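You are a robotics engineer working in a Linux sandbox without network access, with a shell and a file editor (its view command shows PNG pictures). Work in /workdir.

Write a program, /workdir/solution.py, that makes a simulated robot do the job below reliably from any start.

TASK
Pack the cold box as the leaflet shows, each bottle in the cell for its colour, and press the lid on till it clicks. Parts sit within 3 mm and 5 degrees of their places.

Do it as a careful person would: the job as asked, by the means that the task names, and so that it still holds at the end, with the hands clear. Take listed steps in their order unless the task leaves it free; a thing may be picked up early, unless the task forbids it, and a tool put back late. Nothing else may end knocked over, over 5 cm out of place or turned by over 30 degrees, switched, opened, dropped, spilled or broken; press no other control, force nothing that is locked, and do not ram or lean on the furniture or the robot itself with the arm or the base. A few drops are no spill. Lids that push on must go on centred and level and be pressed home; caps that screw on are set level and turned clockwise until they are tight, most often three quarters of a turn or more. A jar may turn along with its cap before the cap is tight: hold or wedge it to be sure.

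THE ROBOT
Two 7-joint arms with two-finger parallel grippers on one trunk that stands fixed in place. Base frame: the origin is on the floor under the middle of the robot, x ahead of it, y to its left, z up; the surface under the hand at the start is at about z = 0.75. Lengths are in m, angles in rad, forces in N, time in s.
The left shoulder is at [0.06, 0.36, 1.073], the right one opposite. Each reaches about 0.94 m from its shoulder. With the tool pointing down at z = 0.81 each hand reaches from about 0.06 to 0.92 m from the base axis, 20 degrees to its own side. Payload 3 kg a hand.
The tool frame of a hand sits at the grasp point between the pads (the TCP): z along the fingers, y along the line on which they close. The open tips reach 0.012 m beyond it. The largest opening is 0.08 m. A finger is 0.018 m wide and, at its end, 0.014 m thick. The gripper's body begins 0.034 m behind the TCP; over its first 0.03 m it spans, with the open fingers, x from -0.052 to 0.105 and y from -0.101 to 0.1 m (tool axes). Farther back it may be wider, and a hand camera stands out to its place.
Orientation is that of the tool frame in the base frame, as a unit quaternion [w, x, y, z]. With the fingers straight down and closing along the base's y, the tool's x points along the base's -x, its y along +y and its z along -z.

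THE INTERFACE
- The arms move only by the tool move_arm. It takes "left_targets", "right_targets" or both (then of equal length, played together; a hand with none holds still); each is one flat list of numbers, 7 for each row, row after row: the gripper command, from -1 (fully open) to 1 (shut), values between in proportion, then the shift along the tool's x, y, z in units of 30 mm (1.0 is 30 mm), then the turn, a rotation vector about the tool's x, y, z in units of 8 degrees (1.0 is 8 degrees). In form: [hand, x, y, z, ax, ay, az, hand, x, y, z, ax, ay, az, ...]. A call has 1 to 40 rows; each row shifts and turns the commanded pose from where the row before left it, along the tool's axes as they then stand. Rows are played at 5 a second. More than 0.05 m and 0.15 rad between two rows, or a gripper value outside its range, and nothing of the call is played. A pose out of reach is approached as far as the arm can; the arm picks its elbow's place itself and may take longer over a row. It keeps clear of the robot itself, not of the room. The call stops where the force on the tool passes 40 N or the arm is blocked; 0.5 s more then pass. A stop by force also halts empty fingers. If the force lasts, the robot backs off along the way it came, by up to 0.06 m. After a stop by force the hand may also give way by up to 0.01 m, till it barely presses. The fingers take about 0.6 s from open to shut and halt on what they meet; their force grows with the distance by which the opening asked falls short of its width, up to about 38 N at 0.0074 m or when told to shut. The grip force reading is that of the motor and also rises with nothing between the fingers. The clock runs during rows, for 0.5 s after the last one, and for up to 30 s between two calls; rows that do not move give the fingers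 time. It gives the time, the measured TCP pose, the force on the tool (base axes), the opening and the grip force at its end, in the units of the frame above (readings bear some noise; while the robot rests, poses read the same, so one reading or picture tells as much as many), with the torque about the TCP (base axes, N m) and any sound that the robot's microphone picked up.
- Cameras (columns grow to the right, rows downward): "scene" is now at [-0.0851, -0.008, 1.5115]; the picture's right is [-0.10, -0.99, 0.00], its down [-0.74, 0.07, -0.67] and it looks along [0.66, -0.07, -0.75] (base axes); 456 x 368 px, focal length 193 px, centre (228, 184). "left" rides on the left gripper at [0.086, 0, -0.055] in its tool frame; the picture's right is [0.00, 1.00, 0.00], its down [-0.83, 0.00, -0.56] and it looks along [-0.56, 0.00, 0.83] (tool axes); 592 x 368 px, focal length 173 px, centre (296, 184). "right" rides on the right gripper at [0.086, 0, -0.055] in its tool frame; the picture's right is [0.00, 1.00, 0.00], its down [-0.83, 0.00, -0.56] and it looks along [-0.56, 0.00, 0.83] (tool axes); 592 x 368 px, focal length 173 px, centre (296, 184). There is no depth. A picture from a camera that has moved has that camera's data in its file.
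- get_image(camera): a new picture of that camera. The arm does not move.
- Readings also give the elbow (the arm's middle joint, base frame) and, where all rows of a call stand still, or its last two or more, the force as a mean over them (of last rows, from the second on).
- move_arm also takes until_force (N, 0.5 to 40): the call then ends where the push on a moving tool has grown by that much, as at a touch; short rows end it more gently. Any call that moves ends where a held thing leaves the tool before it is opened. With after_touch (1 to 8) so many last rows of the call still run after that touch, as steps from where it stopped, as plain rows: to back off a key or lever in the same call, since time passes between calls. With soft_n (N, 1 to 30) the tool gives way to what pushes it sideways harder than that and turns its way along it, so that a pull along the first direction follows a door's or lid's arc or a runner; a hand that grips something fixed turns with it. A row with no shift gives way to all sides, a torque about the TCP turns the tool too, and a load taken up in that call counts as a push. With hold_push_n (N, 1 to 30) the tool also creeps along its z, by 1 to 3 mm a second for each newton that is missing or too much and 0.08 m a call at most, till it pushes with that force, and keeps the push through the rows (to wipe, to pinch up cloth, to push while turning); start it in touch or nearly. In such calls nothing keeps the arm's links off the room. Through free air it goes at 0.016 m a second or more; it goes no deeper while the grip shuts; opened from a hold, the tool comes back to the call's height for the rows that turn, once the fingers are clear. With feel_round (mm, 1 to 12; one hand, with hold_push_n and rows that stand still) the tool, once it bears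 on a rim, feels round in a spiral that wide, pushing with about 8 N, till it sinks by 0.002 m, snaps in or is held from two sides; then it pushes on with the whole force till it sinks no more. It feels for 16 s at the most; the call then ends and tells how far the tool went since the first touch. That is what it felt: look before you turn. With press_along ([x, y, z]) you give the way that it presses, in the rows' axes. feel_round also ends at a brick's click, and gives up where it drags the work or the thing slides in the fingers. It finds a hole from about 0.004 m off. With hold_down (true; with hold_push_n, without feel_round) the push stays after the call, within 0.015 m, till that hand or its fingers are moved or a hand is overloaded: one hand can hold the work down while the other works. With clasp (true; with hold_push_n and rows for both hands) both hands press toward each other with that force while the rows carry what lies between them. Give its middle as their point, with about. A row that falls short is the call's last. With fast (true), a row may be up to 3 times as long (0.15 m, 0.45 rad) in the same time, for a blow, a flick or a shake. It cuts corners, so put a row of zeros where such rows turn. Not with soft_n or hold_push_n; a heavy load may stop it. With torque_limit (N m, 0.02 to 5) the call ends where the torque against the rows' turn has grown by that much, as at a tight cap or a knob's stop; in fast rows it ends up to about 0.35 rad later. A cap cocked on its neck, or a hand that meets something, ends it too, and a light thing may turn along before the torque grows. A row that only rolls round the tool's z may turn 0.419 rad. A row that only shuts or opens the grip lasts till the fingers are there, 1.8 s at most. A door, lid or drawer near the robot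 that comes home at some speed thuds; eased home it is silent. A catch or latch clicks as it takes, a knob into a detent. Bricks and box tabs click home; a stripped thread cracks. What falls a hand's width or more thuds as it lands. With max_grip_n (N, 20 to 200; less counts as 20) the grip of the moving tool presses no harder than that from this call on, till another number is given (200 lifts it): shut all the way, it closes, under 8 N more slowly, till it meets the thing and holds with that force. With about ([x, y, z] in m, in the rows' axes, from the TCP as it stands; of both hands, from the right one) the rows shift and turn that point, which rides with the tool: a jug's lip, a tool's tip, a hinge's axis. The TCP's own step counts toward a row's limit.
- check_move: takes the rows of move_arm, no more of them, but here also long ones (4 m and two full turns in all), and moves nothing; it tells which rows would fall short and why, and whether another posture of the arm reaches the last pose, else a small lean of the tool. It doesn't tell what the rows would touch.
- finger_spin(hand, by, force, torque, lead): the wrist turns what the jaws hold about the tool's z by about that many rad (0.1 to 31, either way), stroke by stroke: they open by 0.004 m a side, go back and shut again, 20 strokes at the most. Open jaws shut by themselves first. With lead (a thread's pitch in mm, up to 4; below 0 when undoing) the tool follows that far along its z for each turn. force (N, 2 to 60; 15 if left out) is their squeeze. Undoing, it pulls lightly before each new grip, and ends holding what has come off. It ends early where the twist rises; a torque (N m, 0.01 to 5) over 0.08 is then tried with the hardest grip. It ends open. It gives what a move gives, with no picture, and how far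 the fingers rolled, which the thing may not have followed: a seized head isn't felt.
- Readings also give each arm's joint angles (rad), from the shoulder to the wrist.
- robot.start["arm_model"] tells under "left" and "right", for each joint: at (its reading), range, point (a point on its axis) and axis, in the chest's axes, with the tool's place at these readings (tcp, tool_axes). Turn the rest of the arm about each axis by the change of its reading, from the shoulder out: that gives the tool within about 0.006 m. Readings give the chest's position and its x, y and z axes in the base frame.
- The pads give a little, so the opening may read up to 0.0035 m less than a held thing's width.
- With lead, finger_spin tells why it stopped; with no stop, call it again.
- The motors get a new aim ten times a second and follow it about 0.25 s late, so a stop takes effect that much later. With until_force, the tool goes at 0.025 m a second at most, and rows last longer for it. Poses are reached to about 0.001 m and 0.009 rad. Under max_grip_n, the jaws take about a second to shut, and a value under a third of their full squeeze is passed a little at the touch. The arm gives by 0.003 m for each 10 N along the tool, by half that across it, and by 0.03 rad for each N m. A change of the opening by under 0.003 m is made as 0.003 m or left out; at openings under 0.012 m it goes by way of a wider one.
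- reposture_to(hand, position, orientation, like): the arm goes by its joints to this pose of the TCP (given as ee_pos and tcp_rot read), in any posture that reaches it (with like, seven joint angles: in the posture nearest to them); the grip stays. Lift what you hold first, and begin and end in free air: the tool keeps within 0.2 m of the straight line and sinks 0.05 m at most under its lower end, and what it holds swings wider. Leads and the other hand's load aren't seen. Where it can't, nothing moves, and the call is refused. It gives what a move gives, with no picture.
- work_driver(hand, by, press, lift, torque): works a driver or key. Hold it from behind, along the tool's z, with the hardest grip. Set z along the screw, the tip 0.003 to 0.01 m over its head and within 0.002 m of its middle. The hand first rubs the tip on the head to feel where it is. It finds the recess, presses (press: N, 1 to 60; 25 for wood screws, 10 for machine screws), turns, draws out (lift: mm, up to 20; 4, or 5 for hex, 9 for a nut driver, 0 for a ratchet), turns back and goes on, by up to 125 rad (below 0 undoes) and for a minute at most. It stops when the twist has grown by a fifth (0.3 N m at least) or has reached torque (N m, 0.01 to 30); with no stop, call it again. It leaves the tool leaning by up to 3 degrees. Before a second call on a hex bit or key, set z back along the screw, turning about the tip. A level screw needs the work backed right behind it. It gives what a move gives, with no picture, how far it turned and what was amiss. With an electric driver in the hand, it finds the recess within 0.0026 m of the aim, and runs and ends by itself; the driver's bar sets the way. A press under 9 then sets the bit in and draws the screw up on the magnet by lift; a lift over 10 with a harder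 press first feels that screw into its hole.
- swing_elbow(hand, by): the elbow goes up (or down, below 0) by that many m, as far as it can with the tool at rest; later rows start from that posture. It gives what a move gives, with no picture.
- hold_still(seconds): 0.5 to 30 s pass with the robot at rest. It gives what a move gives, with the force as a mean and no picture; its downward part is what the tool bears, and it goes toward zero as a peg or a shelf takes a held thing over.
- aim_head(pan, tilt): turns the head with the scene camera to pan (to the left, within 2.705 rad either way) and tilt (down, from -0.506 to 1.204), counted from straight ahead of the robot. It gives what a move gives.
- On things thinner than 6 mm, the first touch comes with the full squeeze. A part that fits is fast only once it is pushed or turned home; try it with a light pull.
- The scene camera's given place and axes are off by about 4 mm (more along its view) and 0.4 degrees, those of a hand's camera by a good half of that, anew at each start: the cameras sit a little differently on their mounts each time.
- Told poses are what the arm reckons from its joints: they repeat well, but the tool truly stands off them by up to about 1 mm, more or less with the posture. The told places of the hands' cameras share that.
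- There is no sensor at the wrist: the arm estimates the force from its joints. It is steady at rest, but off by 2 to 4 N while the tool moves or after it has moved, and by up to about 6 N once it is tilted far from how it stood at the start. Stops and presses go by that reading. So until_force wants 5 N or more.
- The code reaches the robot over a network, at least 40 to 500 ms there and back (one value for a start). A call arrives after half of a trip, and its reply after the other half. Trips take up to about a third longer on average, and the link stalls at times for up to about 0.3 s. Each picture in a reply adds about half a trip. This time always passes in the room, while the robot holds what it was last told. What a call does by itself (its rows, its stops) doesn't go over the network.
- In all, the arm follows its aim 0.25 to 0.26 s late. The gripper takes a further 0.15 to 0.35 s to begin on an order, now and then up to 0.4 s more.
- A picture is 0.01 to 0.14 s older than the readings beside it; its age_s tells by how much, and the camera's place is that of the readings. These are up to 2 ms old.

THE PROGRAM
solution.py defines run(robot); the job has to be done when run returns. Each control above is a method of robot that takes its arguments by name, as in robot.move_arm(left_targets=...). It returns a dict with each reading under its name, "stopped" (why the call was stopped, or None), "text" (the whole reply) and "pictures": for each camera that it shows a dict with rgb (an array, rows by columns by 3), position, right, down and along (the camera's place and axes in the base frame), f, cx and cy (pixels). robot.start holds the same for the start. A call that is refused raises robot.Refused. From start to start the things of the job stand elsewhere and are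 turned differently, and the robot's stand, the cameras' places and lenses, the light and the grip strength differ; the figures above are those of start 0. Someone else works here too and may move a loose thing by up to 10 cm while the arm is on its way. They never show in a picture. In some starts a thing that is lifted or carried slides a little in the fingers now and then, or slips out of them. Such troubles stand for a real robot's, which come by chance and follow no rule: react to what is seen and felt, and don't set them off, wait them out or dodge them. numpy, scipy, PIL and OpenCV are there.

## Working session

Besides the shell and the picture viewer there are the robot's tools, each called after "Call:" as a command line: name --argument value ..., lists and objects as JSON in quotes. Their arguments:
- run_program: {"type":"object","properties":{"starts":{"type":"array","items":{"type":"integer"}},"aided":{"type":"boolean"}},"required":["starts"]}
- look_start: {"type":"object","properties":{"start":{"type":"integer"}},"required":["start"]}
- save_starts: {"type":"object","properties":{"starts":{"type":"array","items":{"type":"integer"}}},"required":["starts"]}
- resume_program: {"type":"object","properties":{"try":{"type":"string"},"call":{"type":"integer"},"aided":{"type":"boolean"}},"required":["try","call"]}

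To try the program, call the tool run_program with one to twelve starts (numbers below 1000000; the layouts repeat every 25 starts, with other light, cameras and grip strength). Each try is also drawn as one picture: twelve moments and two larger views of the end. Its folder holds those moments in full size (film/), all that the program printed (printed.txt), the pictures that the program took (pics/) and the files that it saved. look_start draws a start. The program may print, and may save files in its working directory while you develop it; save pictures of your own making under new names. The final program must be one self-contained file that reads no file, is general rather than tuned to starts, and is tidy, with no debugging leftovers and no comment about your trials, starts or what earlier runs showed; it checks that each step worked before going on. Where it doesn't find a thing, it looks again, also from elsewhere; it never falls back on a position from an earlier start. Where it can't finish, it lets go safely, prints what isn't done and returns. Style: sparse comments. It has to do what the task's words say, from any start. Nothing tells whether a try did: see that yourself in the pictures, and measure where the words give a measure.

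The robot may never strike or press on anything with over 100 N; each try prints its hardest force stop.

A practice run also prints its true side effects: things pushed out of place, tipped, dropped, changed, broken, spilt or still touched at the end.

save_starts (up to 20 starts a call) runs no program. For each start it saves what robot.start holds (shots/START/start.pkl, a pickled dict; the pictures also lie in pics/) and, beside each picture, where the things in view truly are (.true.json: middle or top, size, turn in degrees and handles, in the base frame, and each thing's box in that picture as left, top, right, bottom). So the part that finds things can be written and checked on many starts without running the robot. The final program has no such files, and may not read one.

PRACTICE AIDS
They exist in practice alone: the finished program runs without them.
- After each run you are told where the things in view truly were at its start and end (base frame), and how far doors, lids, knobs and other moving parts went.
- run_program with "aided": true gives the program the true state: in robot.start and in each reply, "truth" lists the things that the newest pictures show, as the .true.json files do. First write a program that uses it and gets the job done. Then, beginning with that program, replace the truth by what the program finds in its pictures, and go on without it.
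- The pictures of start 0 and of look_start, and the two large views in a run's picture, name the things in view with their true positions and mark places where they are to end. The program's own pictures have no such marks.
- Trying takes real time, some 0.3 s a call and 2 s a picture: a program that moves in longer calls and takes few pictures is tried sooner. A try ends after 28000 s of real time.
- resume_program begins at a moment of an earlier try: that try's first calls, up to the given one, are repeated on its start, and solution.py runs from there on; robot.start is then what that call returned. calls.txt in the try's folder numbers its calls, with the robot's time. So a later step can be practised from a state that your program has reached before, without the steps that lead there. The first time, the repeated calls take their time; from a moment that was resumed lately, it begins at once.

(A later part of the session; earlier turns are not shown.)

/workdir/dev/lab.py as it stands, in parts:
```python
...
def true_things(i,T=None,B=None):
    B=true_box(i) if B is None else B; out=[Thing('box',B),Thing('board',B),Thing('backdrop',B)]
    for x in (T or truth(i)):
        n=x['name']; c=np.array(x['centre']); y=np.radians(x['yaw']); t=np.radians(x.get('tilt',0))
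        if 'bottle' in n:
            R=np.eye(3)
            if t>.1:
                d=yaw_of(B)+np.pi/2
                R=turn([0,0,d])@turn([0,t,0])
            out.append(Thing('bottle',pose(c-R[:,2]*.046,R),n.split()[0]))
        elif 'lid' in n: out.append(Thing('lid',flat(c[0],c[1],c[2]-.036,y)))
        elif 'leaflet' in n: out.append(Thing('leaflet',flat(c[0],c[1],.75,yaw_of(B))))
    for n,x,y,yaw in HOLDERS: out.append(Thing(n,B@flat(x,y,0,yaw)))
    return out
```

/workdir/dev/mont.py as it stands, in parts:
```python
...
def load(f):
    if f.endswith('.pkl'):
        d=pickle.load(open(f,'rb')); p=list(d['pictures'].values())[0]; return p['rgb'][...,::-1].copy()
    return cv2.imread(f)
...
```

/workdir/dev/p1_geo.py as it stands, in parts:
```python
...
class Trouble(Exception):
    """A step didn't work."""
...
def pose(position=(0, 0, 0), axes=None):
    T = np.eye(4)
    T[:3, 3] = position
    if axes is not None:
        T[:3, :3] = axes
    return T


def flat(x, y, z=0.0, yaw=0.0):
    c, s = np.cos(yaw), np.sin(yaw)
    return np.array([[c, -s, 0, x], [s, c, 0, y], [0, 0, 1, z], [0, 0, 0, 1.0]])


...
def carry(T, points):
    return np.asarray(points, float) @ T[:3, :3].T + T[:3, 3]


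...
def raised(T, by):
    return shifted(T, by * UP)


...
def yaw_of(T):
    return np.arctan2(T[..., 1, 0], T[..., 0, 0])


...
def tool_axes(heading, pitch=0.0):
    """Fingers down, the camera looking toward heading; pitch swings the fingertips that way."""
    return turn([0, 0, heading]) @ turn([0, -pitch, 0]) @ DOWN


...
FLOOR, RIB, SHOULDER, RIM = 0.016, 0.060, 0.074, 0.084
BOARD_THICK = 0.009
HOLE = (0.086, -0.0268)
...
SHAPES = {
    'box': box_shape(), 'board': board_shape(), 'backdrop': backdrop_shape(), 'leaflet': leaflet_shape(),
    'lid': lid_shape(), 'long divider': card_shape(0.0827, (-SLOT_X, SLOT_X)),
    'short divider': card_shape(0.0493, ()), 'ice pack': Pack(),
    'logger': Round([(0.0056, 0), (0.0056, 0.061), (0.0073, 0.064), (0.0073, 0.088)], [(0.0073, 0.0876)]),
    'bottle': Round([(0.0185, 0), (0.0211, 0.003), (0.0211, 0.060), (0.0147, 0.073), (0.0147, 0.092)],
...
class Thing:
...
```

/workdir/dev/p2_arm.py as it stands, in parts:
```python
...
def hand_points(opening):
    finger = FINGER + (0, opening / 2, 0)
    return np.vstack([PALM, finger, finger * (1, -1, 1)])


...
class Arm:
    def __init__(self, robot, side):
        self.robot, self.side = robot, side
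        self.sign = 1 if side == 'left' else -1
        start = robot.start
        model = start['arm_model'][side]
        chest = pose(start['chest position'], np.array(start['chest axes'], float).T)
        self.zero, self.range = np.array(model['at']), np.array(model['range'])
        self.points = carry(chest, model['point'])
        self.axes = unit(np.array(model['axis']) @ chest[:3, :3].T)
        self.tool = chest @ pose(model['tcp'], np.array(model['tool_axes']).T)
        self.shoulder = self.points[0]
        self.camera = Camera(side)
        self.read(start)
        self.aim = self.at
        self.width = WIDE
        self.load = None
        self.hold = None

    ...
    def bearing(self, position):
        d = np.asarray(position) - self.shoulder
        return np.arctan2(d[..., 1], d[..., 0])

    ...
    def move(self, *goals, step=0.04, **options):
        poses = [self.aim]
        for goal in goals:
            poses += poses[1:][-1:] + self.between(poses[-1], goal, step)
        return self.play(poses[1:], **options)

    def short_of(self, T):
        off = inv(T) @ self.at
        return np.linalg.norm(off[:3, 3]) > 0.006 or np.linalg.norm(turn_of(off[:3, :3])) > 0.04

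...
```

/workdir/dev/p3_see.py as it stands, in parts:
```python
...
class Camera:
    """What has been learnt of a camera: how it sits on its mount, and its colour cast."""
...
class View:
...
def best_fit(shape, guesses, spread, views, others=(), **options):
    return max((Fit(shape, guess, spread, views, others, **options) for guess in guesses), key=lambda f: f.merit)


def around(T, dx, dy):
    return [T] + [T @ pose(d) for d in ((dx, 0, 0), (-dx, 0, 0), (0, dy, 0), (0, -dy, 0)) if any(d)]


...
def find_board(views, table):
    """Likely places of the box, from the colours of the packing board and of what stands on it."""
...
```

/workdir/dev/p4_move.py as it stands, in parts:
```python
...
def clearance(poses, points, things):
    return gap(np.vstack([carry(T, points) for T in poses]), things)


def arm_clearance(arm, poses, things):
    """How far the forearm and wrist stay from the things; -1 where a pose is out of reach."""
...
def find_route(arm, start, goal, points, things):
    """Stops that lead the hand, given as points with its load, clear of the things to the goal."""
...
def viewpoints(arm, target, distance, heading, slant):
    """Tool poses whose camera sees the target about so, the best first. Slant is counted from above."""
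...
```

```bash
cd /workdir/dev; sed -i "s/y=np.radians(x\['yaw'\])/y=np.radians(x.get('yaw',0))/" lab.py
cat > p6_bench.py <<'E'
# ---------------------------------------------------------------- the workplace

class Bench:
    """What the robot knows of the things in front of it, and how it moves and looks among them."""

    def __init__(self, robot):
        self.robot = robot
        self.arms = [Arm(robot, side) for side in ('left', 'right')]
        self.head = Camera('scene')
        self.things = []
        self.box = self.board = self.backdrop = self.leaflet = None

    def others(self, *left_out):
        return [t for t in self.things if t not in left_out]

    def place_of(self, x, y, z=0.0, yaw=0.0):
        return self.board.at @ flat(x, y, z, yaw)

    def nearest_arm(self, point):
        return min(self.arms, key=lambda arm: abs(np.linalg.norm((point - arm.shoulder)[:2]) - 0.5))

    def route(self, arm, goal):
        points = hand_points(arm.width)
        if arm.load:
            points = np.vstack([points, carry(arm.hold, arm.load.shape.hull)])
        return find_route(arm, arm.aim, goal, points, self.others(arm.load))

    def follow(self, arm, stops):
        """Travels along a route, with the other arm out of the way."""
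        for other in self.arms:
            if other is not arm and not other.parked:
                self.park(other)
        arm.parked = False
        stopped = arm.move(*stops)
        if stopped or arm.short_of(stops[-1]):
            raise Trouble(f'the {arm.side} hand did not get through ({stopped or "out of reach"})')

    def travel(self, arm, goal):
        stops = self.route(arm, goal)
        if stops is None:
            raise Trouble(f'no free way for the {arm.side} hand')
        self.follow(arm, stops)

    def park(self, arm):
        way = 0.6 * arm.sign
        home = pose(arm.shoulder + (0.38 * np.cos(way), 0.38 * np.sin(way), 0), tool_axes(way))
        arm.move(*(self.route(arm, home) or [raised(arm.aim, max(0, home[2, 3] - arm.aim[2, 3])), home]))
        arm.parked = True

    def snap(self, arm):
        view = View(self.robot.get_image(camera=arm.side)['pictures'][arm.side], arm.camera, arm.opening)
        dev_keep(view)  #DEV
        return view

    def look(self, arm, point, distance, heading, slant):
        """A list with a view of the point, or an empty one where the arm has no way to look there."""
        points, tried = hand_points(arm.width), 0
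        for T in viewpoints(arm, point, distance, heading, slant):
            if clearance([T], points, self.things) > 0.035 and arm_clearance(arm, [T], self.things) > 0.035:
                stops, tried = self.route(arm, T), tried + 1
                if stops:
                    self.follow(arm, stops)
                    return [self.snap(arm)]
                if tried > 6:
                    break
        return []

    def look_round(self, arm, sights):
        """Views of places on the board, each given as x, y, distance, heading and slant."""
        return [view for x, y, distance, heading, slant in sights for view in
                self.look(arm, self.place_of(x, y, 0.04)[:3, 3], distance, yaw_of(self.board.at) + heading, slant)]

    def start_views(self):
        pictures = self.robot.start['pictures']
        return [View(pictures['scene'], self.head)] + [View(pictures[a.side], a.camera, a.opening) for a in self.arms]

    def locate_board(self):
        views = self.start_views()
        for pan in (0.0, 0.5, -0.5, 1.0, None):
            (score, guess), *_ = find_board(views, TABLE)
            fit = best_fit(SHAPES['box'], around(guess, 0.015, 0.015), (0.012, 0.012, 0.001, 1e-4, 1e-4, 0.03), views)
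            dev('board', score, fit.match)  #DEV
            if score > 1.2:
                self.box, self.board, self.backdrop = (Thing(k, fit.at) for k in ('box', 'board', 'backdrop'))
                self.things = [self.box, self.board, self.backdrop]
                return
            if pan is not None:
                for arm in self.arms:
                    if not arm.parked:
                        self.park(arm)
                self.robot.aim_head(pan=pan, tilt=0.75)
                views.append(View(self.robot.get_image(camera='scene')['pictures']['scene'], self.head))
        raise Trouble('the box is not in sight')


E
sed -i 's/^        self.hold = None$/        self.hold = None\n        self.parked = False/' p2_arm.py
sed -i 's/^BOARD_THICK = 0.009/TABLE, BOARD_THICK = 0.75, 0.009/' p1_geo.py
cat > devhead.py <<'E'

# ---- development only
import pickle as _pk, time as _tm
_kept = []
_robot = []
def _fmt(v):
    if isinstance(v, (float, np.floating)): return '%.3g' % v
    if isinstance(v, np.ndarray): return '[' + ' '.join('%.1f' % x if abs(x) < 1000 else '%.0f' % x for x in v.ravel()) + ']'
    return str(v)
def dev(*a):
    t = max([getattr(r, 'clock', 0) for r in _robot] + [0])
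    with open('log.txt', 'a') as f: f.write('%5.1f #%d v%d ' % (t, _robot[0].n if _robot else 0, len(_kept) - 1) + ' '.join(_fmt(v) for v in a) + '\n')
def dev_keep(view):
    r = _robot[0].last_pic
    p = r['pictures'][view.camera.name]
    _pk.dump(dict(picture=p, name=view.camera.name, opening=view.opening, truth=r.get('truth'), mount=view.camera.mount, gains=view.camera.gains,
                  things=[(t.kind, t.at, t.colour, t.packed) for t in _robot[0].bench.things] if _robot[0].bench else []), open('v%03d.pkl' % len(_kept), 'wb'))
    _kept.append(1)
class Rec:
    def __init__(s, r): s.r = r; s.start = r.start; s.Refused = r.Refused; s.clock = 0; s.n = 0; s.bench = None; _robot.append(s)
    def __getattr__(s, k):
        f = getattr(s.r, k)
        def g(**kw):
            out = f(**kw); s.n += 1
            s.clock = out.get('clock', s.clock)
            if k == 'get_image': s.last_pic = out
            if out.get('stopped'): dev('STOP', out['stopped'])
            for key in out:
                if 'sound' in key or 'heard' in key: dev('SOUND', key, out[key])
            return out
        return g
E
cat > e4.py <<'E'
def run(robot):
    robot = Rec(robot); b = Bench(robot); robot.bench = b
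    _pk.dump(robot.start, open('start.pkl', 'wb'))
    b.locate_board()
    b.things.append(Thing('leaflet', b.place_of(0.35, 0.216, -0.009)))
    mid = b.place_of(0, 0, 0.06)[:3, 3]
    def calib(arm):
        for aside, d in ((-0.8, 0.22), (0, 0.32), (0.8, 0.22)):
            v = b.look(arm, mid, d, arm.bearing(mid) + aside, 0.5); dev('calib', arm.side, len(v), arm.joints)
    arm = b.nearest_arm(b.place_of(0.35, 0)[:3, 3])
    calib(arm)
    for s in [(0.2, -0.06, 0.3, 1.1, 0.3), (0.3, 0.0, 0.38, 1.57, 0.6), (0.42, -0.05, 0.3, 2.4, 0.35), (0.3, 0.07, 0.28, 1.57, 0.1)]:
        v = b.look_round(arm, [s]); dev('bottles', len(v), arm.joints)
    v = b.look(arm, b.place_of(0.35, 0.24, 0.11)[:3, 3], 0.2, yaw_of(b.board.at) + 1.57, 0.85); dev('leaf', len(v), arm.joints)
    if arm.side == 'right':
        arm = b.arms[0]; calib(arm)
    for s in [(-0.31, -0.06, 0.3, 1.7, 0.45), (-0.31, -0.06, 0.28, 2.8, 0.45)]:
        v = b.look_round(arm, [s]); dev('lid', len(v), arm.joints)
E
cat > build.sh <<'E'
#!/bin/bash
# build.sh [extra files]: development build; build.sh final: tidy build
cd /workdir/dev
if [ "$1" = final ]; then cat p[0-9]_*.py | grep -v '#DEV$' | sed -e :a -e '/^\n*$/{$d;N;ba' -e '}' > ../solution.py; else cat p[0-9]_*.py devhead.py "$@" > ../solution.py; fi
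python -m py_compile ../solution.py && rm -rf ../__pycache__; wc -l ../solution.py
E
chmod +x build.sh; ./build.sh e4.py; python t1.py 4 5 6 7 10 13
```

```text
999 ../solution.py
4 4s long :l x0 z56 l-8 d0 c1.1 | short:l x18 z51 l-10 d0 c0.3 | short:NONE | ice p:l x0 z80 l-10 d6 c0.9 | ice p:l x0 z80 l-10 d6 c1.1 | logge:l x0 z85 l-12 d0 c1.2 | pink :l x0 z86 l0 d0 c0.0 | yello:l x0 z86 l0 d0 c0.0 | green*89:NONE | yello*89:NONE | green*89:l x0 z86 l63 d0 c5.0 | pink :l x0 z86 l-12 d0 c0.4 | lid:l x0 z68 l0 d0 c0.3
5 4s long :l x0 z54 l0 d0 c0.3 | short:l x18 z51 l0 d0 c0.0 | short:l x18 z51 l0 d0 c0.0 | ice p:l x0 z80 l0 d6 c0.5 | ice p:l x0 z80 l0 d6 c0.5 | logge:r x3 z85 l0 d0 c0.4 | pink :l x0 z86 l0 d0 c0.0 | yello:l x0 z86 l0 d0 c0.0 | green:l x0 z86 l0 d0 c0.0 | yello*42:r x0 z86 l24 d0 c1.6 | green:l x0 z86 l0 d0 c0.0 | pink :l x0 z86 l0 d0 c0.0 | lid:NONE
6 4s long :r x0 z54 l0 d0 c0.2 | short:r x-18 z51 l0 d0 c0.2 | short:r x-18 z51 l10 d0 c0.2 | ice p:l x-18 z82 l20 d6 c1.8 | ice p:r x0 z80 l0 d6 c0.7 | logge:r x3 z85 l0 d0 c0.4 | pink :r x0 z86 l12 d0 c0.4 | yello:r x0 z86 l0 d0 c0.0 | green:r x0 z86 l0 d0 c0.0 | yello:l x0 z86 l12 d0 c0.1 | green*50:r x0 z86 l36 d0 c1.9 | pink :r x0 z86 l0 d0 c0.0 | lid:NONE
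7 4s long :r x0 z54 l0 d0 c0.2 | short:l x-18 z51 l0 d0 c0.0 | short:r x18 z51 l0 d0 c0.0 | ice p:l x0 z80 l10 d6 c0.9 | ice p:l x0 z80 l0 d6 c0.5 | logge:r x3 z85 l0 d0 c0.4 | pink :r x0 z86 l12 d0 c0.2 | yello:r x0 z86 l0 d0 c0.0 | green:r x0 z86 l0 d0 c0.0 | yello:r x0 z86 l-12 d0 c0.2 | green:r x0 z86 l0 d0 c0.0 | pink :r x0 z86 l0 d0 c0.0 | lid:l x-15 z68 l20 d0 c2.0
10 4s long :r x0 z54 l0 d0 c0.2 | short:r x-18 z51 l0 d0 c0.1 | short:r x-18 z51 l0 d0 c0.0 | ice p:l x0 z80 l0 d6 c0.5 | ice p:l x0 z80 l0 d6 c0.5 | logge:r x3 z85 l0 d0 c0.4 | pink :l x0 z86 l12 d0 c0.2 | yello:l x0 z86 l0 d0 c0.0 | green:r x0 z86 l0 d0 c0.0 | yello*89:r x0 z86 l45 d0 c2.1 | green:r x0 z86 l0 d0 c0.0 | pink :r x0 z86 l0 d0 c0.0 | lid:l x0 z68 l0 d0 c0.3
13 4s long :r x0 z54 l0 d0 c0.2 | short:r x-18 z51 l0 d0 c0.2 | short:r x-18 z51 l10 d0 c0.2 | ice p:l x-18 z82 l20 d6 c1.8 | ice p:r x0 z80 l0 d6 c0.6 | logge:r x3 z85 l0 d0 c0.4 | pink :r x0 z86 l12 d0 c0.4 | yello:r x0 z86 l0 d0 c0.0 | green:r x0 z86 l0 d0 c0.0 | yello:l x0 z86 l12 d0 c0.1 | green*61:r x0 z86 l45 d0 c2.7 | pink :r x0 z86 l0 d0 c0.0 | lid:NONE
```

Call:
run_program --starts '[0,4]' --aided true

```text
start 0: the program ran to its end; ended at 50 s after 28 calls; force stops 0; side effects: none; picture: runs/006_start0/film.png
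truly, at the start (base frame, m): long divider middle [0.672, 0.148, 0.787], turned -135.0 degrees; short divider middle [0.679, 0.233, 0.787], turned -135.0 degrees; short divider middle [0.587, 0.142, 0.787], turned -135.0 degrees; ice pack middle [0.469, -0.023, 0.802], turned -135.0 degrees; ice pack middle [0.412, -0.08, 0.802], turned -135.0 degrees; pink yoghurt bottle middle [0.531, -0.285, 0.805], turned 46.0 degrees; yellow yoghurt bottle middle [0.392, -0.272, 0.771], turned -47.0 degrees; green yoghurt bottle middle [0.621, -0.109, 0.805], turned -3.0 degrees; yellow yoghurt bottle middle [0.62, -0.269, 0.796], turned -132.0 degrees; green yoghurt bottle middle [0.417, -0.336, 0.796], turned 30.0 degrees; pink yoghurt bottle middle [0.518, -0.129, 0.805], turned -135.0 degrees; temperature logger middle [0.54, 0.033, 0.803], turned -135.0 degrees; cold box lid middle [0.953, 0.33, 0.795], turned 4.0 degrees; cold box leaflet middle [0.659, -0.373, 0.883], turned -135.0 degrees; cold box middle [0.739, 0.039, 0.801], turned -135.0 degrees; packing board middle [0.695, 0.083, 0.767], turned -135.0 degrees
truly, at the end (base frame, m): long divider middle [0.672, 0.148, 0.787], turned -135.0 degrees; short divider middle [0.679, 0.233, 0.787], turned -135.0 degrees; short divider middle [0.587, 0.142, 0.787], turned -135.0 degrees; ice pack middle [0.469, -0.023, 0.802], turned -135.0 degrees; ice pack middle [0.412, -0.08, 0.802], turned -135.0 degrees; pink yoghurt bottle middle [0.531, -0.285, 0.805], turned 46.0 degrees; yellow yoghurt bottle middle [0.392, -0.272, 0.771], turned -47.0 degrees; green yoghurt bottle middle [0.621, -0.109, 0.805], turned -3.0 degrees; yellow yoghurt bottle middle [0.62, -0.269, 0.796], turned -132.0 degrees; green yoghurt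 bottle middle [0.417, -0.336, 0.796], turned 30.0 degrees; pink yoghurt bottle middle [0.518, -0.129, 0.805], turned -135.0 degrees; cold box lid middle [0.953, 0.33, 0.795], turned 4.0 degrees; cold box middle [0.739, 0.039, 0.801], turned -135.0 degrees; packing board middle [0.695, 0.083, 0.767], turned -135.0 degrees; woven sack middle [1.023, -0.096, 1.122]; cold box leaflet middle [0.659, -0.373, 0.883], turned -135.0 degrees

start 4: the program ran to its end; ended at 32 s after 21 calls; force stops 0; side effects: none; picture: runs/006_start4/film.png
truly, at the start (base frame, m): long divider middle [0.371, 0.53, 0.787], turned -90.0 degrees; short divider middle [0.315, 0.595, 0.787], turned -90.0 degrees; short divider middle [0.315, 0.465, 0.787], turned -90.0 degrees; ice pack middle [0.348, 0.265, 0.802], turned -90.0 degrees; ice pack middle [0.348, 0.185, 0.802], turned -90.0 degrees; pink yoghurt bottle middle [0.569, 0.236, 0.805], turned 55.0 degrees; yellow yoghurt bottle middle [0.455, 0.043, 0.771], turned 178.0 degrees; green yoghurt bottle middle [0.397, 0.047, 0.771], turned 2.0 degrees; yellow yoghurt bottle middle [0.536, 0.3, 0.805], turned -90.0 degrees; green yoghurt bottle middle [0.544, 0.041, 0.771], turned -1.0 degrees; pink yoghurt bottle middle [0.289, 0.125, 0.805], turned 95.0 degrees; temperature logger middle [0.358, 0.355, 0.803], turned -90.0 degrees; cold box lid middle [0.447, 0.816, 0.795], turned 171.0 degrees; cold box middle [0.495, 0.5, 0.801], turned -90.0 degrees; cold box leaflet middle [0.73, 0.152, 0.883], turned -90.0 degrees; woven sack middle [0.792, 0.605, 1.122]
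truly, at the end (base frame, m): long divider middle [0.371, 0.53, 0.787], turned -90.0 degrees; short divider middle [0.315, 0.595, 0.787], turned -90.0 degrees; ice pack middle [0.348, 0.265, 0.802], turned -90.0 degrees; ice pack middle [0.348, 0.185, 0.802], turned -90.0 degrees; pink yoghurt bottle middle [0.569, 0.236, 0.805], turned 55.0 degrees; yellow yoghurt bottle middle [0.455, 0.043, 0.771], turned 178.0 degrees; green yoghurt bottle middle [0.397, 0.047, 0.771], turned 2.0 degrees; yellow yoghurt bottle middle [0.536, 0.3, 0.805], turned -90.0 degrees; green yoghurt bottle middle [0.544, 0.041, 0.771], turned -1.0 degrees; pink yoghurt bottle middle [0.289, 0.125, 0.805], turned 95.0 degrees; temperature logger middle [0.358, 0.355, 0.803], turned -90.0 degrees; cold box lid middle [0.447, 0.816, 0.795], turned 171.0 degrees; cold box middle [0.495, 0.5, 0.801], turned -90.0 degrees; packing board middle [0.433, 0.5, 0.767], turned -90.0 degrees; woven sack middle [0.792, 0.605, 1.122]
```

```bash
cd /workdir; cat runs/006_start0/log.txt runs/006_start4/log.txt; cat runs/006_start0/printed.txt | tail -3; cat > dev/mv.py <<'E'
import sys,pickle,cv2,numpy as np,glob
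run,s,cols=sys.argv[1],float(sys.argv[2]),int(sys.argv[3])
d=glob.glob('/workdir/runs/'+run)[0]
fs=[d+'/v%03d.pkl'%int(k) for k in sys.argv[4:]] or sorted(glob.glob(d+'/v*.pkl'))
ims=[]
for f in fs:
    i=np.ascontiguousarray(pickle.load(open(f,'rb'))['picture']['rgb'][::-1,::-1,::-1]); i=cv2.resize(i,None,fx=s,fy=s,interpolation=cv2.INTER_CUBIC if s>1 else cv2.INTER_AREA)
    cv2.putText(i,f[-7:-4],(3,14),0,.5,(0,0,255),1); ims.append(i)
while len(ims)%cols: ims.append(ims[0]*0)
cv2.imwrite('/workdir/v/a.png',np.vstack([np.hstack(ims[i:i+cols]) for i in range(0,len(ims),cols)]))
E
python dev/mv.py 006_start0 .6 4
```

```text
  0.0 #0 v-1 board 1.96 0.913
  6.4 #3 v0 calib right 1 [0.5 0.9 0.1 0.9 -0.0 1.3 0.8]
  9.1 #5 v1 calib right 1 [0.4 0.6 0.2 1.2 -0.1 1.4 0.1]
 12.0 #7 v2 calib right 1 [0.4 1.0 0.4 0.8 -0.2 1.3 -0.7]
 17.6 #9 v3 bottles 1 [0.5 0.1 0.1 2.0 0.1 0.9 1.7]
 19.9 #11 v4 bottles 1 [0.5 -0.2 0.1 2.4 0.0 1.0 1.4]
 22.6 #13 v5 bottles 1 [0.5 -0.5 -0.1 2.7 -0.1 1.0 0.4]
 25.6 #15 v6 bottles 1 [0.4 0.2 -0.3 2.0 0.3 1.2 0.8]
 27.9 #17 v7 leaf 1 [0.4 0.1 -0.4 2.3 -0.3 0.6 1.0]
 35.9 #20 v8 calib left 1 [0.3 0.8 0.2 1.2 -0.2 1.2 -0.7]
 38.6 #22 v9 calib left 1 [0.4 0.5 0.1 1.4 -0.0 1.3 0.0]
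 41.5 #24 v10 calib left 1 [0.5 0.7 -0.0 1.4 -0.1 1.0 0.9]
 45.3 #26 v11 lid 1 [-0.1 0.9 0.1 1.0 -0.0 1.2 -0.6]
 49.2 #28 v12 lid 1 [0.2 0.9 -0.1 0.9 0.0 1.2 0.6]
  0.0 #0 v-1 board 1.91 0.668
  6.9 #3 v0 calib left 1 [-0.3 -0.1 -0.1 2.6 -0.1 0.8 -0.7]
  9.1 #5 v1 calib left 1 [-0.3 -0.5 0.0 2.6 0.0 1.1 -0.0]
 11.4 #7 v2 calib left 1 [-0.5 -0.2 0.2 2.6 -0.1 0.7 0.9]
 15.0 #9 v3 bottles 1 [-0.0 -0.5 0.2 2.7 0.1 1.1 -0.3]
 16.8 #11 v4 bottles 1 [0.1 -0.7 0.4 2.7 0.3 1.1 0.3]
 19.0 #13 v5 bottles 1 [-0.2 -0.3 0.8 2.4 0.3 0.9 1.3]
 21.6 #15 v6 bottles 1 [-0.3 0.3 0.7 1.9 -0.1 1.3 0.4]
 23.4 #17 v7 leaf 1 [-0.2 0.4 0.6 2.0 -0.5 0.6 0.7]
 29.1 #19 v8 lid 1 [-0.8 0.1 -0.2 2.1 -0.1 1.0 -0.7]
 31.9 #21 v9 lid 1 [-0.7 0.1 -0.2 2.1 0.1 1.0 0.3]
```

View /workdir/v/a.png

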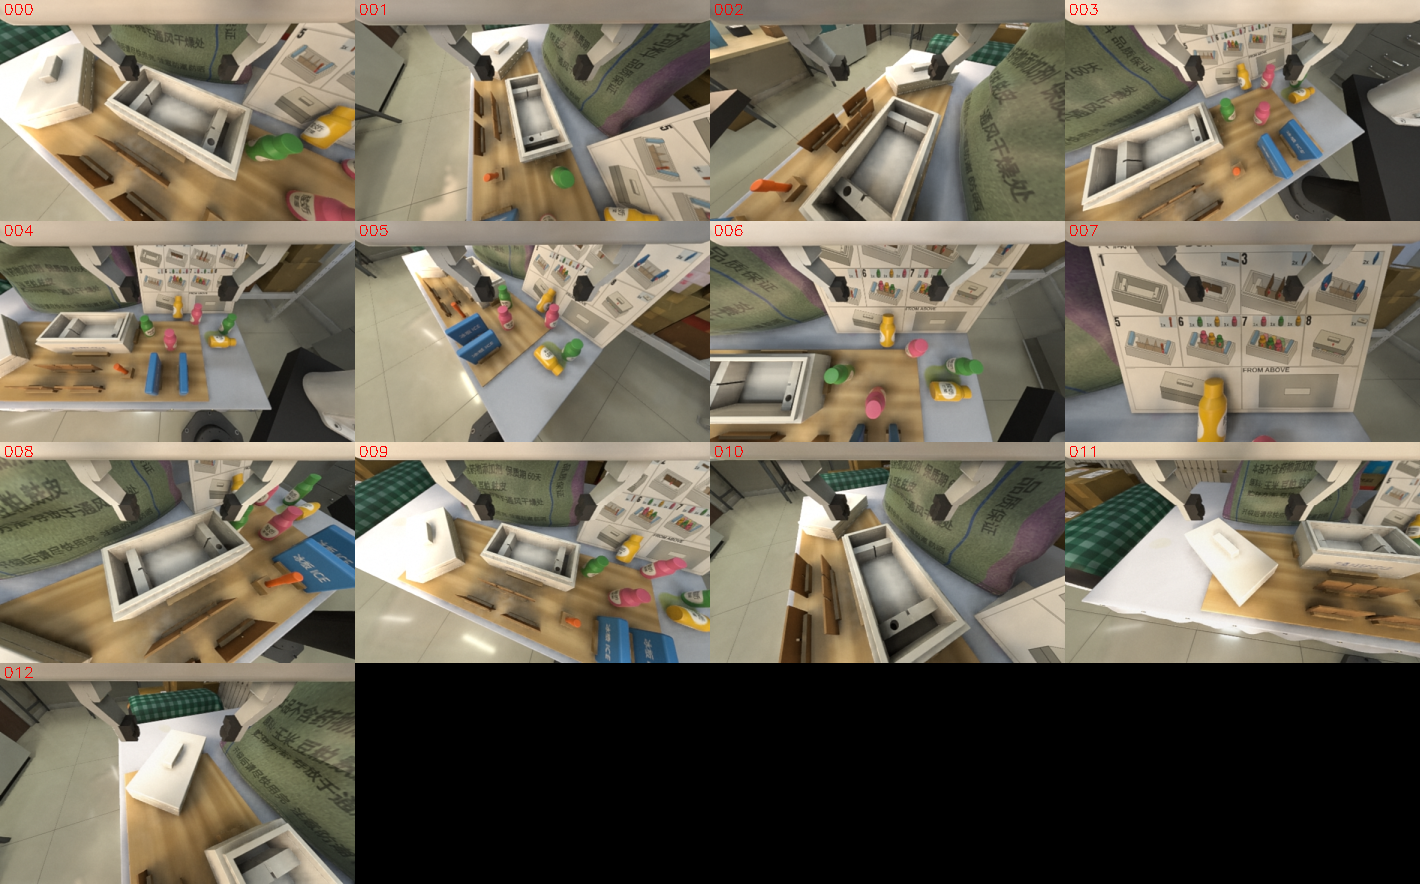

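Call:
run_program --starts '[2,5,7,8,13,26]' --aided true

```text
start 2: the program ran to its end; ended at 41 s after 28 calls; force stops 0; side effects: none; picture: runs/007_start2/film.png
truly, at the start (base frame, m): long divider middle [0.743, 0.148, 0.787], turned -135.0 degrees; short divider middle [0.749, 0.233, 0.787], turned -135.0 degrees; short divider middle [0.658, 0.142, 0.787], turned -135.0 degrees; ice pack middle [0.54, -0.023, 0.802], turned -135.0 degrees; ice pack middle [0.483, -0.08, 0.802], turned -135.0 degrees; pink yoghurt bottle middle [0.667, -0.201, 0.805], turned 78.0 degrees; yellow yoghurt bottle middle [0.586, -0.136, 0.805], turned -133.0 degrees; green yoghurt bottle middle [0.408, -0.087, 0.805], turned 170.0 degrees; yellow yoghurt bottle middle [0.734, -0.148, 0.805], turned 36.0 degrees; green yoghurt bottle middle [0.599, -0.274, 0.805], turned -135.0 degrees; pink yoghurt bottle middle [0.624, -0.059, 0.805], turned 39.0 degrees; temperature logger middle [0.61, 0.033, 0.803], turned -135.0 degrees; cold box lid middle [0.964, 0.318, 0.795], turned -95.0 degrees; cold box leaflet middle [0.736, -0.375, 0.883], turned -135.0 degrees; packing board middle [0.766, 0.083, 0.767], turned -135.0 degrees; cold box middle [0.81, 0.039, 0.801], turned -135.0 degrees
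truly, at the end (base frame, m): long divider middle [0.743, 0.148, 0.787], turned -135.0 degrees; short divider middle [0.749, 0.233, 0.787], turned -135.0 degrees; short divider middle [0.658, 0.142, 0.787], turned -135.0 degrees; ice pack middle [0.54, -0.023, 0.802], turned -135.0 degrees; ice pack middle [0.483, -0.08, 0.802], turned -135.0 degrees; pink yoghurt bottle middle [0.667, -0.201, 0.805], turned 78.0 degrees; yellow yoghurt bottle middle [0.586, -0.136, 0.805], turned -133.0 degrees; green yoghurt bottle middle [0.408, -0.087, 0.805], turned 170.0 degrees; yellow yoghurt bottle middle [0.734, -0.148, 0.805], turned 36.0 degrees; green yoghurt bottle middle [0.599, -0.274, 0.805], turned -135.0 degrees; pink yoghurt bottle middle [0.624, -0.059, 0.805], turned 39.0 degrees; temperature logger middle [0.61, 0.033, 0.803], turned -135.0 degrees; cold box lid middle [0.964, 0.318, 0.795], turned -95.0 degrees; cold box middle [0.81, 0.039, 0.801], turned -135.0 degrees; packing board middle [0.766, 0.083, 0.767], turned -135.0 degrees; woven sack middle [1.094, -0.096, 1.122]

start 5: the program ran to its end; ended at 37 s after 28 calls; force stops 0; side effects: none; picture: runs/007_start5/film.png
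truly, at the start (base frame, m): long divider middle [0.672, 0.218, 0.787], turned -135.0 degrees; short divider middle [0.679, 0.304, 0.787], turned -135.0 degrees; short divider middle [0.587, 0.212, 0.787], turned -135.0 degrees; ice pack middle [0.469, 0.047, 0.802], turned -135.0 degrees; ice pack middle [0.412, -0.009, 0.802], turned -135.0 degrees; pink yoghurt bottle middle [0.573, -0.114, 0.805], turned -135.0 degrees; yellow yoghurt bottle middle [0.449, -0.148, 0.805], turned -171.0 degrees; green yoghurt bottle middle [0.491, 0.151, 0.805], turned 46.0 degrees; yellow yoghurt bottle middle [0.668, -0.153, 0.796], turned -128.0 degrees; green yoghurt bottle middle [0.495, -0.243, 0.796], turned -128.0 degrees; pink yoghurt bottle middle [0.518, -0.059, 0.805], turned -135.0 degrees; temperature logger middle [0.54, 0.104, 0.803], turned -135.0 degrees; cold box lid middle [0.96, 0.338, 0.795], turned -123.0 degrees; cold box leaflet middle [0.659, -0.303, 0.883], turned -135.0 degrees; cold box middle [0.739, 0.11, 0.801], turned -135.0 degrees; packing board middle [0.695, 0.153, 0.767], turned -135.0 degrees
truly, at the end (base frame, m): long divider middle [0.672, 0.218, 0.787], turned -135.0 degrees; short divider middle [0.679, 0.304, 0.787], turned -135.0 degrees; short divider middle [0.587, 0.212, 0.787], turned -135.0 degrees; ice pack middle [0.469, 0.047, 0.802], turned -135.0 degrees; ice pack middle [0.412, -0.009, 0.802], turned -135.0 degrees; pink yoghurt bottle middle [0.573, -0.114, 0.805], turned -135.0 degrees; yellow yoghurt bottle middle [0.449, -0.148, 0.805], turned -171.0 degrees; green yoghurt bottle middle [0.491, 0.151, 0.805], turned 46.0 degrees; yellow yoghurt bottle middle [0.668, -0.153, 0.796], turned -128.0 degrees;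 green yoghurt bottle middle [0.495, -0.243, 0.796], turned -128.0 degrees; pink yoghurt bottle middle [0.518, -0.059, 0.805], turned -135.0 degrees; temperature logger middle [0.54, 0.104, 0.803], turned -135.0 degrees; cold box lid middle [0.96, 0.338, 0.795], turned -123.0 degrees; cold box middle [0.739, 0.11, 0.801], turned -135.0 degrees; packing board middle [0.695, 0.153, 0.767], turned -135.0 degrees; woven sack middle [1.023, -0.026, 1.122]

start 7: the program ran to its end; ended at 43 s after 28 calls; force stops 0; side effects: none; picture: runs/007_start7/film.png
truly, at the start (base frame, m): long divider middle [0.672, 0.077, 0.787], turned -135.0 degrees; short divider middle [0.679, 0.163, 0.787], turned -135.0 degrees; short divider middle [0.587, 0.071, 0.787], turned -135.0 degrees; ice pack middle [0.469, -0.094, 0.802], turned -135.0 degrees; ice pack middle [0.412, -0.151, 0.802], turned -135.0 degrees; pink yoghurt bottle middle [0.612, -0.278, 0.805], turned 122.0 degrees; yellow yoghurt bottle middle [0.587, -0.014, 0.805], turned 33.0 degrees; green yoghurt bottle middle [0.568, -0.122, 0.805], turned -29.0 degrees; yellow yoghurt bottle middle [0.46, -0.436, 0.796], turned -153.0 degrees; green yoghurt bottle middle [0.546, -0.317, 0.805], turned -102.0 degrees; pink yoghurt bottle middle [0.482, -0.012, 0.805], turned 46.0 degrees; temperature logger middle [0.54, -0.037, 0.803], turned -135.0 degrees; cold box lid middle [0.931, 0.252, 0.795], turned -20.0 degrees; cold box leaflet middle [0.67, -0.46, 0.883], turned -136.0 degrees; packing board middle [0.695, 0.012, 0.767], turned -135.0 degrees; cold box middle [0.739, -0.032, 0.801], turned -135.0 degrees
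truly, at the end (base frame, m): long divider middle [0.672, 0.077, 0.787], turned -135.0 degrees; short divider middle [0.679, 0.163, 0.787], turned -135.0 degrees; short divider middle [0.587, 0.071, 0.787], turned -135.0 degrees; ice pack middle [0.469, -0.094, 0.802], turned -135.0 degrees; ice pack middle [0.412, -0.151, 0.802], turned -135.0 degrees; pink yoghurt bottle middle [0.612, -0.278, 0.805], turned 122.0 degrees; yellow yoghurt bottle middle [0.587, -0.014, 0.805], turned 33.0 degrees; green yoghurt bottle middle [0.568, -0.122, 0.805], turned -29.0 degrees; yellow yoghurt bottle middle [0.46, -0.436, 0.796], turned -153.0 degrees; green yoghurt bottle middle [0.546, -0.317, 0.805], turned -102.0 degrees; pink yoghurt bottle middle [0.482, -0.012, 0.805], turned 46.0 degrees; cold box lid middle [0.931, 0.252, 0.795], turned -20.0 degrees; cold box middle [0.739, -0.032, 0.801], turned -135.0 degrees; packing board middle [0.695, 0.012, 0.767], turned -135.0 degrees; cold box leaflet middle [0.67, -0.46, 0.883], turned -136.0 degrees; woven sack middle [1.023, -0.167, 1.122]

start 8: the program ran to its end; ended at 41 s after 28 calls; force stops 0; side effects: none; picture: runs/007_start8/film.png
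truly, at the start (base frame, m): long divider middle [0.672, 0.148, 0.787], turned -135.0 degrees; short divider middle [0.679, 0.233, 0.787], turned -135.0 degrees; short divider middle [0.587, 0.142, 0.787], turned -135.0 degrees; ice pack middle [0.469, -0.023, 0.802], turned -135.0 degrees; ice pack middle [0.412, -0.08, 0.802], turned -135.0 degrees; pink yoghurt bottle middle [0.524, -0.261, 0.805], turned 16.0 degrees; yellow yoghurt bottle middle [0.369, -0.252, 0.771], turned -46.0 degrees; green yoghurt bottle middle [0.495, -0.123, 0.805], turned 65.0 degrees; yellow yoghurt bottle middle [0.686, -0.197, 0.794], turned -31.0 degrees; green yoghurt bottle middle [0.46, -0.306, 0.796], turned -145.0 degrees; pink yoghurt bottle middle [0.552, -0.19, 0.805], turned 151.0 degrees; temperature logger middle [0.54, 0.033, 0.803], turned -135.0 degrees; cold box lid middle [0.904, 0.325, 0.795], turned 5.0 degrees; cold box leaflet middle [0.659, -0.374, 0.883], turned -135.0 degrees; packing board middle [0.695, 0.083, 0.767], turned -135.0 degrees; cold box middle [0.739, 0.039, 0.801], turned -135.0 degrees
truly, at the end (base frame, m): long divider middle [0.672, 0.148, 0.787], turned -135.0 degrees; short divider middle [0.679, 0.233, 0.787], turned -135.0 degrees; short divider middle [0.587, 0.142, 0.787], turned -135.0 degrees; ice pack middle [0.469, -0.023, 0.802], turned -135.0 degrees; ice pack middle [0.412, -0.08, 0.802], turned -135.0 degrees; pink yoghurt bottle middle [0.524, -0.261, 0.805], turned 16.0 degrees; yellow yoghurt bottle middle [0.369, -0.252, 0.771], turned -46.0 degrees; green yoghurt bottle middle [0.495, -0.123, 0.805], turned 65.0 degrees; yellow yoghurt bottle middle [0.686, -0.197, 0.794], turned -31.0 degrees; green yoghurt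 bottle middle [0.46, -0.306, 0.796], turned -145.0 degrees; pink yoghurt bottle middle [0.552, -0.19, 0.805], turned 151.0 degrees; temperature logger middle [0.54, 0.033, 0.803], turned -135.0 degrees; cold box lid middle [0.904, 0.325, 0.795], turned 5.0 degrees; cold box middle [0.739, 0.039, 0.801], turned -135.0 degrees; packing board middle [0.695, 0.083, 0.767], turned -135.0 degrees; woven sack middle [1.023, -0.096, 1.122]

start 13: the program ran to its end; ended at 46 s after 28 calls; force stops 0; side effects: none; picture: runs/007_start13/film.png
truly, at the start (base frame, m): long divider middle [0.708, 0.042, 0.787], turned -135.0 degrees; short divider middle [0.714, 0.127, 0.787], turned -135.0 degrees; short divider middle [0.622, 0.035, 0.787], turned -135.0 degrees; ice pack middle [0.504, -0.129, 0.802], turned -135.0 degrees; ice pack middle [0.448, -0.186, 0.802], turned -135.0 degrees; pink yoghurt bottle middle [0.609, -0.291, 0.805], turned -135.0 degrees; yellow yoghurt bottle middle [0.472, -0.308, 0.805], turned 32.0 degrees; green yoghurt bottle middle [0.602, -0.147, 0.805], turned 59.0 degrees; yellow yoghurt bottle middle [0.694, -0.245, 0.805], turned -88.0 degrees; green yoghurt bottle middle [0.605, -0.435, 0.789], turned 19.0 degrees; pink yoghurt bottle middle [0.569, -0.223, 0.805], turned -158.0 degrees; temperature logger middle [0.575, -0.073, 0.803], turned -135.0 degrees; cold box lid middle [0.89, 0.25, 0.795], turned 44.0 degrees; cold box leaflet middle [0.709, -0.499, 0.883], turned -136.0 degrees; packing board middle [0.73, -0.023, 0.767], turned -135.0 degrees
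truly, at the end (base frame, m): long divider middle [0.708, 0.042, 0.787], turned -135.0 degrees; short divider middle [0.714, 0.127, 0.787], turned -135.0 degrees; short divider middle [0.622, 0.035, 0.787], turned -135.0 degrees; ice pack middle [0.504, -0.129, 0.802], turned -135.0 degrees; ice pack middle [0.448, -0.186, 0.802], turned -135.0 degrees; pink yoghurt bottle middle [0.609, -0.291, 0.805], turned -135.0 degrees; yellow yoghurt bottle middle [0.472, -0.308, 0.805], turned 32.0 degrees; green yoghurt bottle middle [0.602, -0.147, 0.805], turned 59.0 degrees; yellow yoghurt bottle middle [0.694, -0.245, 0.805], turned -88.0 degrees; green yoghurt bottle middle [0.605, -0.435, 0.789], turned 19.0 degrees; pink yoghurt bottle middle [0.569, -0.223, 0.805], turned -158.0 degrees; temperature logger middle [0.575, -0.073, 0.803], turned -135.0 degrees; cold box lid middle [0.89, 0.25, 0.795], turned 44.0 degrees; cold box middle [0.774, -0.067, 0.801], turned -135.0 degrees; packing board middle [0.73, -0.023, 0.767], turned -135.0 degrees; cold box leaflet middle [0.709, -0.499, 0.883], turned -136.0 degrees

start 26: the program ran to its end; ended at 32 s after 21 calls; force stops 0; side effects: none; picture: runs/007_start26/film.png
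truly, at the start (base frame, m): long divider middle [0.421, 0.48, 0.787], turned -90.0 degrees; short divider middle [0.365, 0.545, 0.787], turned -90.0 degrees; short divider middle [0.365, 0.415, 0.787], turned -90.0 degrees; ice pack middle [0.398, 0.215, 0.802], turned -90.0 degrees; ice pack middle [0.398, 0.135, 0.802], turned -90.0 degrees; pink yoghurt bottle middle [0.603, 0.009, 0.796], turned -171.0 degrees; yellow yoghurt bottle middle [0.569, 0.172, 0.805], turned 2.0 degrees; green yoghurt bottle middle [0.493, 0.198, 0.805], turned -84.0 degrees; yellow yoghurt bottle middle [0.586, 0.25, 0.805], turned -90.0 degrees; green yoghurt bottle middle [0.586, 0.1, 0.805], turned -90.0 degrees; pink yoghurt bottle middle [0.419, 0.062, 0.805], turned 99.0 degrees; temperature logger middle [0.408, 0.305, 0.803], turned -90.0 degrees; cold box lid middle [0.468, 0.782, 0.795], turned 94.0 degrees; cold box middle [0.545, 0.45, 0.801], turned -90.0 degrees; packing board middle [0.483, 0.45, 0.767], turned -90.0 degrees; cold box leaflet middle [0.78, 0.102, 0.883], turned -90.0 degrees
truly, at the end (base frame, m): long divider middle [0.421, 0.48, 0.787], turned -90.0 degrees; short divider middle [0.365, 0.545, 0.787], turned -90.0 degrees; short divider middle [0.365, 0.415, 0.787], turned -90.0 degrees; ice pack middle [0.398, 0.215, 0.802], turned -90.0 degrees; ice pack middle [0.398, 0.135, 0.802], turned -90.0 degrees; pink yoghurt bottle middle [0.603, 0.009, 0.796], turned -171.0 degrees; yellow yoghurt bottle middle [0.569, 0.172, 0.805], turned 2.0 degrees; green yoghurt bottle middle [0.493, 0.198, 0.805], turned -84.0 degrees; yellow yoghurt bottle middle [0.586, 0.25, 0.805], turned -90.0 degrees; green yoghurt bottle middle [0.586, 0.1, 0.805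], turned -90.0 degrees; pink yoghurt bottle middle [0.419, 0.062, 0.805], turned 99.0 degrees; cold box lid middle [0.468, 0.782, 0.795], turned 94.0 degrees; cold box middle [0.545, 0.45, 0.801], turned -90.0 degrees; packing board middle [0.483, 0.45, 0.767], turned -90.0 degrees; woven sack middle [0.841, 0.555, 1.122]
```

```bash
ls /workdir/runs
```

```text
003_start10
004_start10
005_start10
006_start0
006_start4
007_start13
007_start2
007_start26
007_start5
007_start7
007_start8
```

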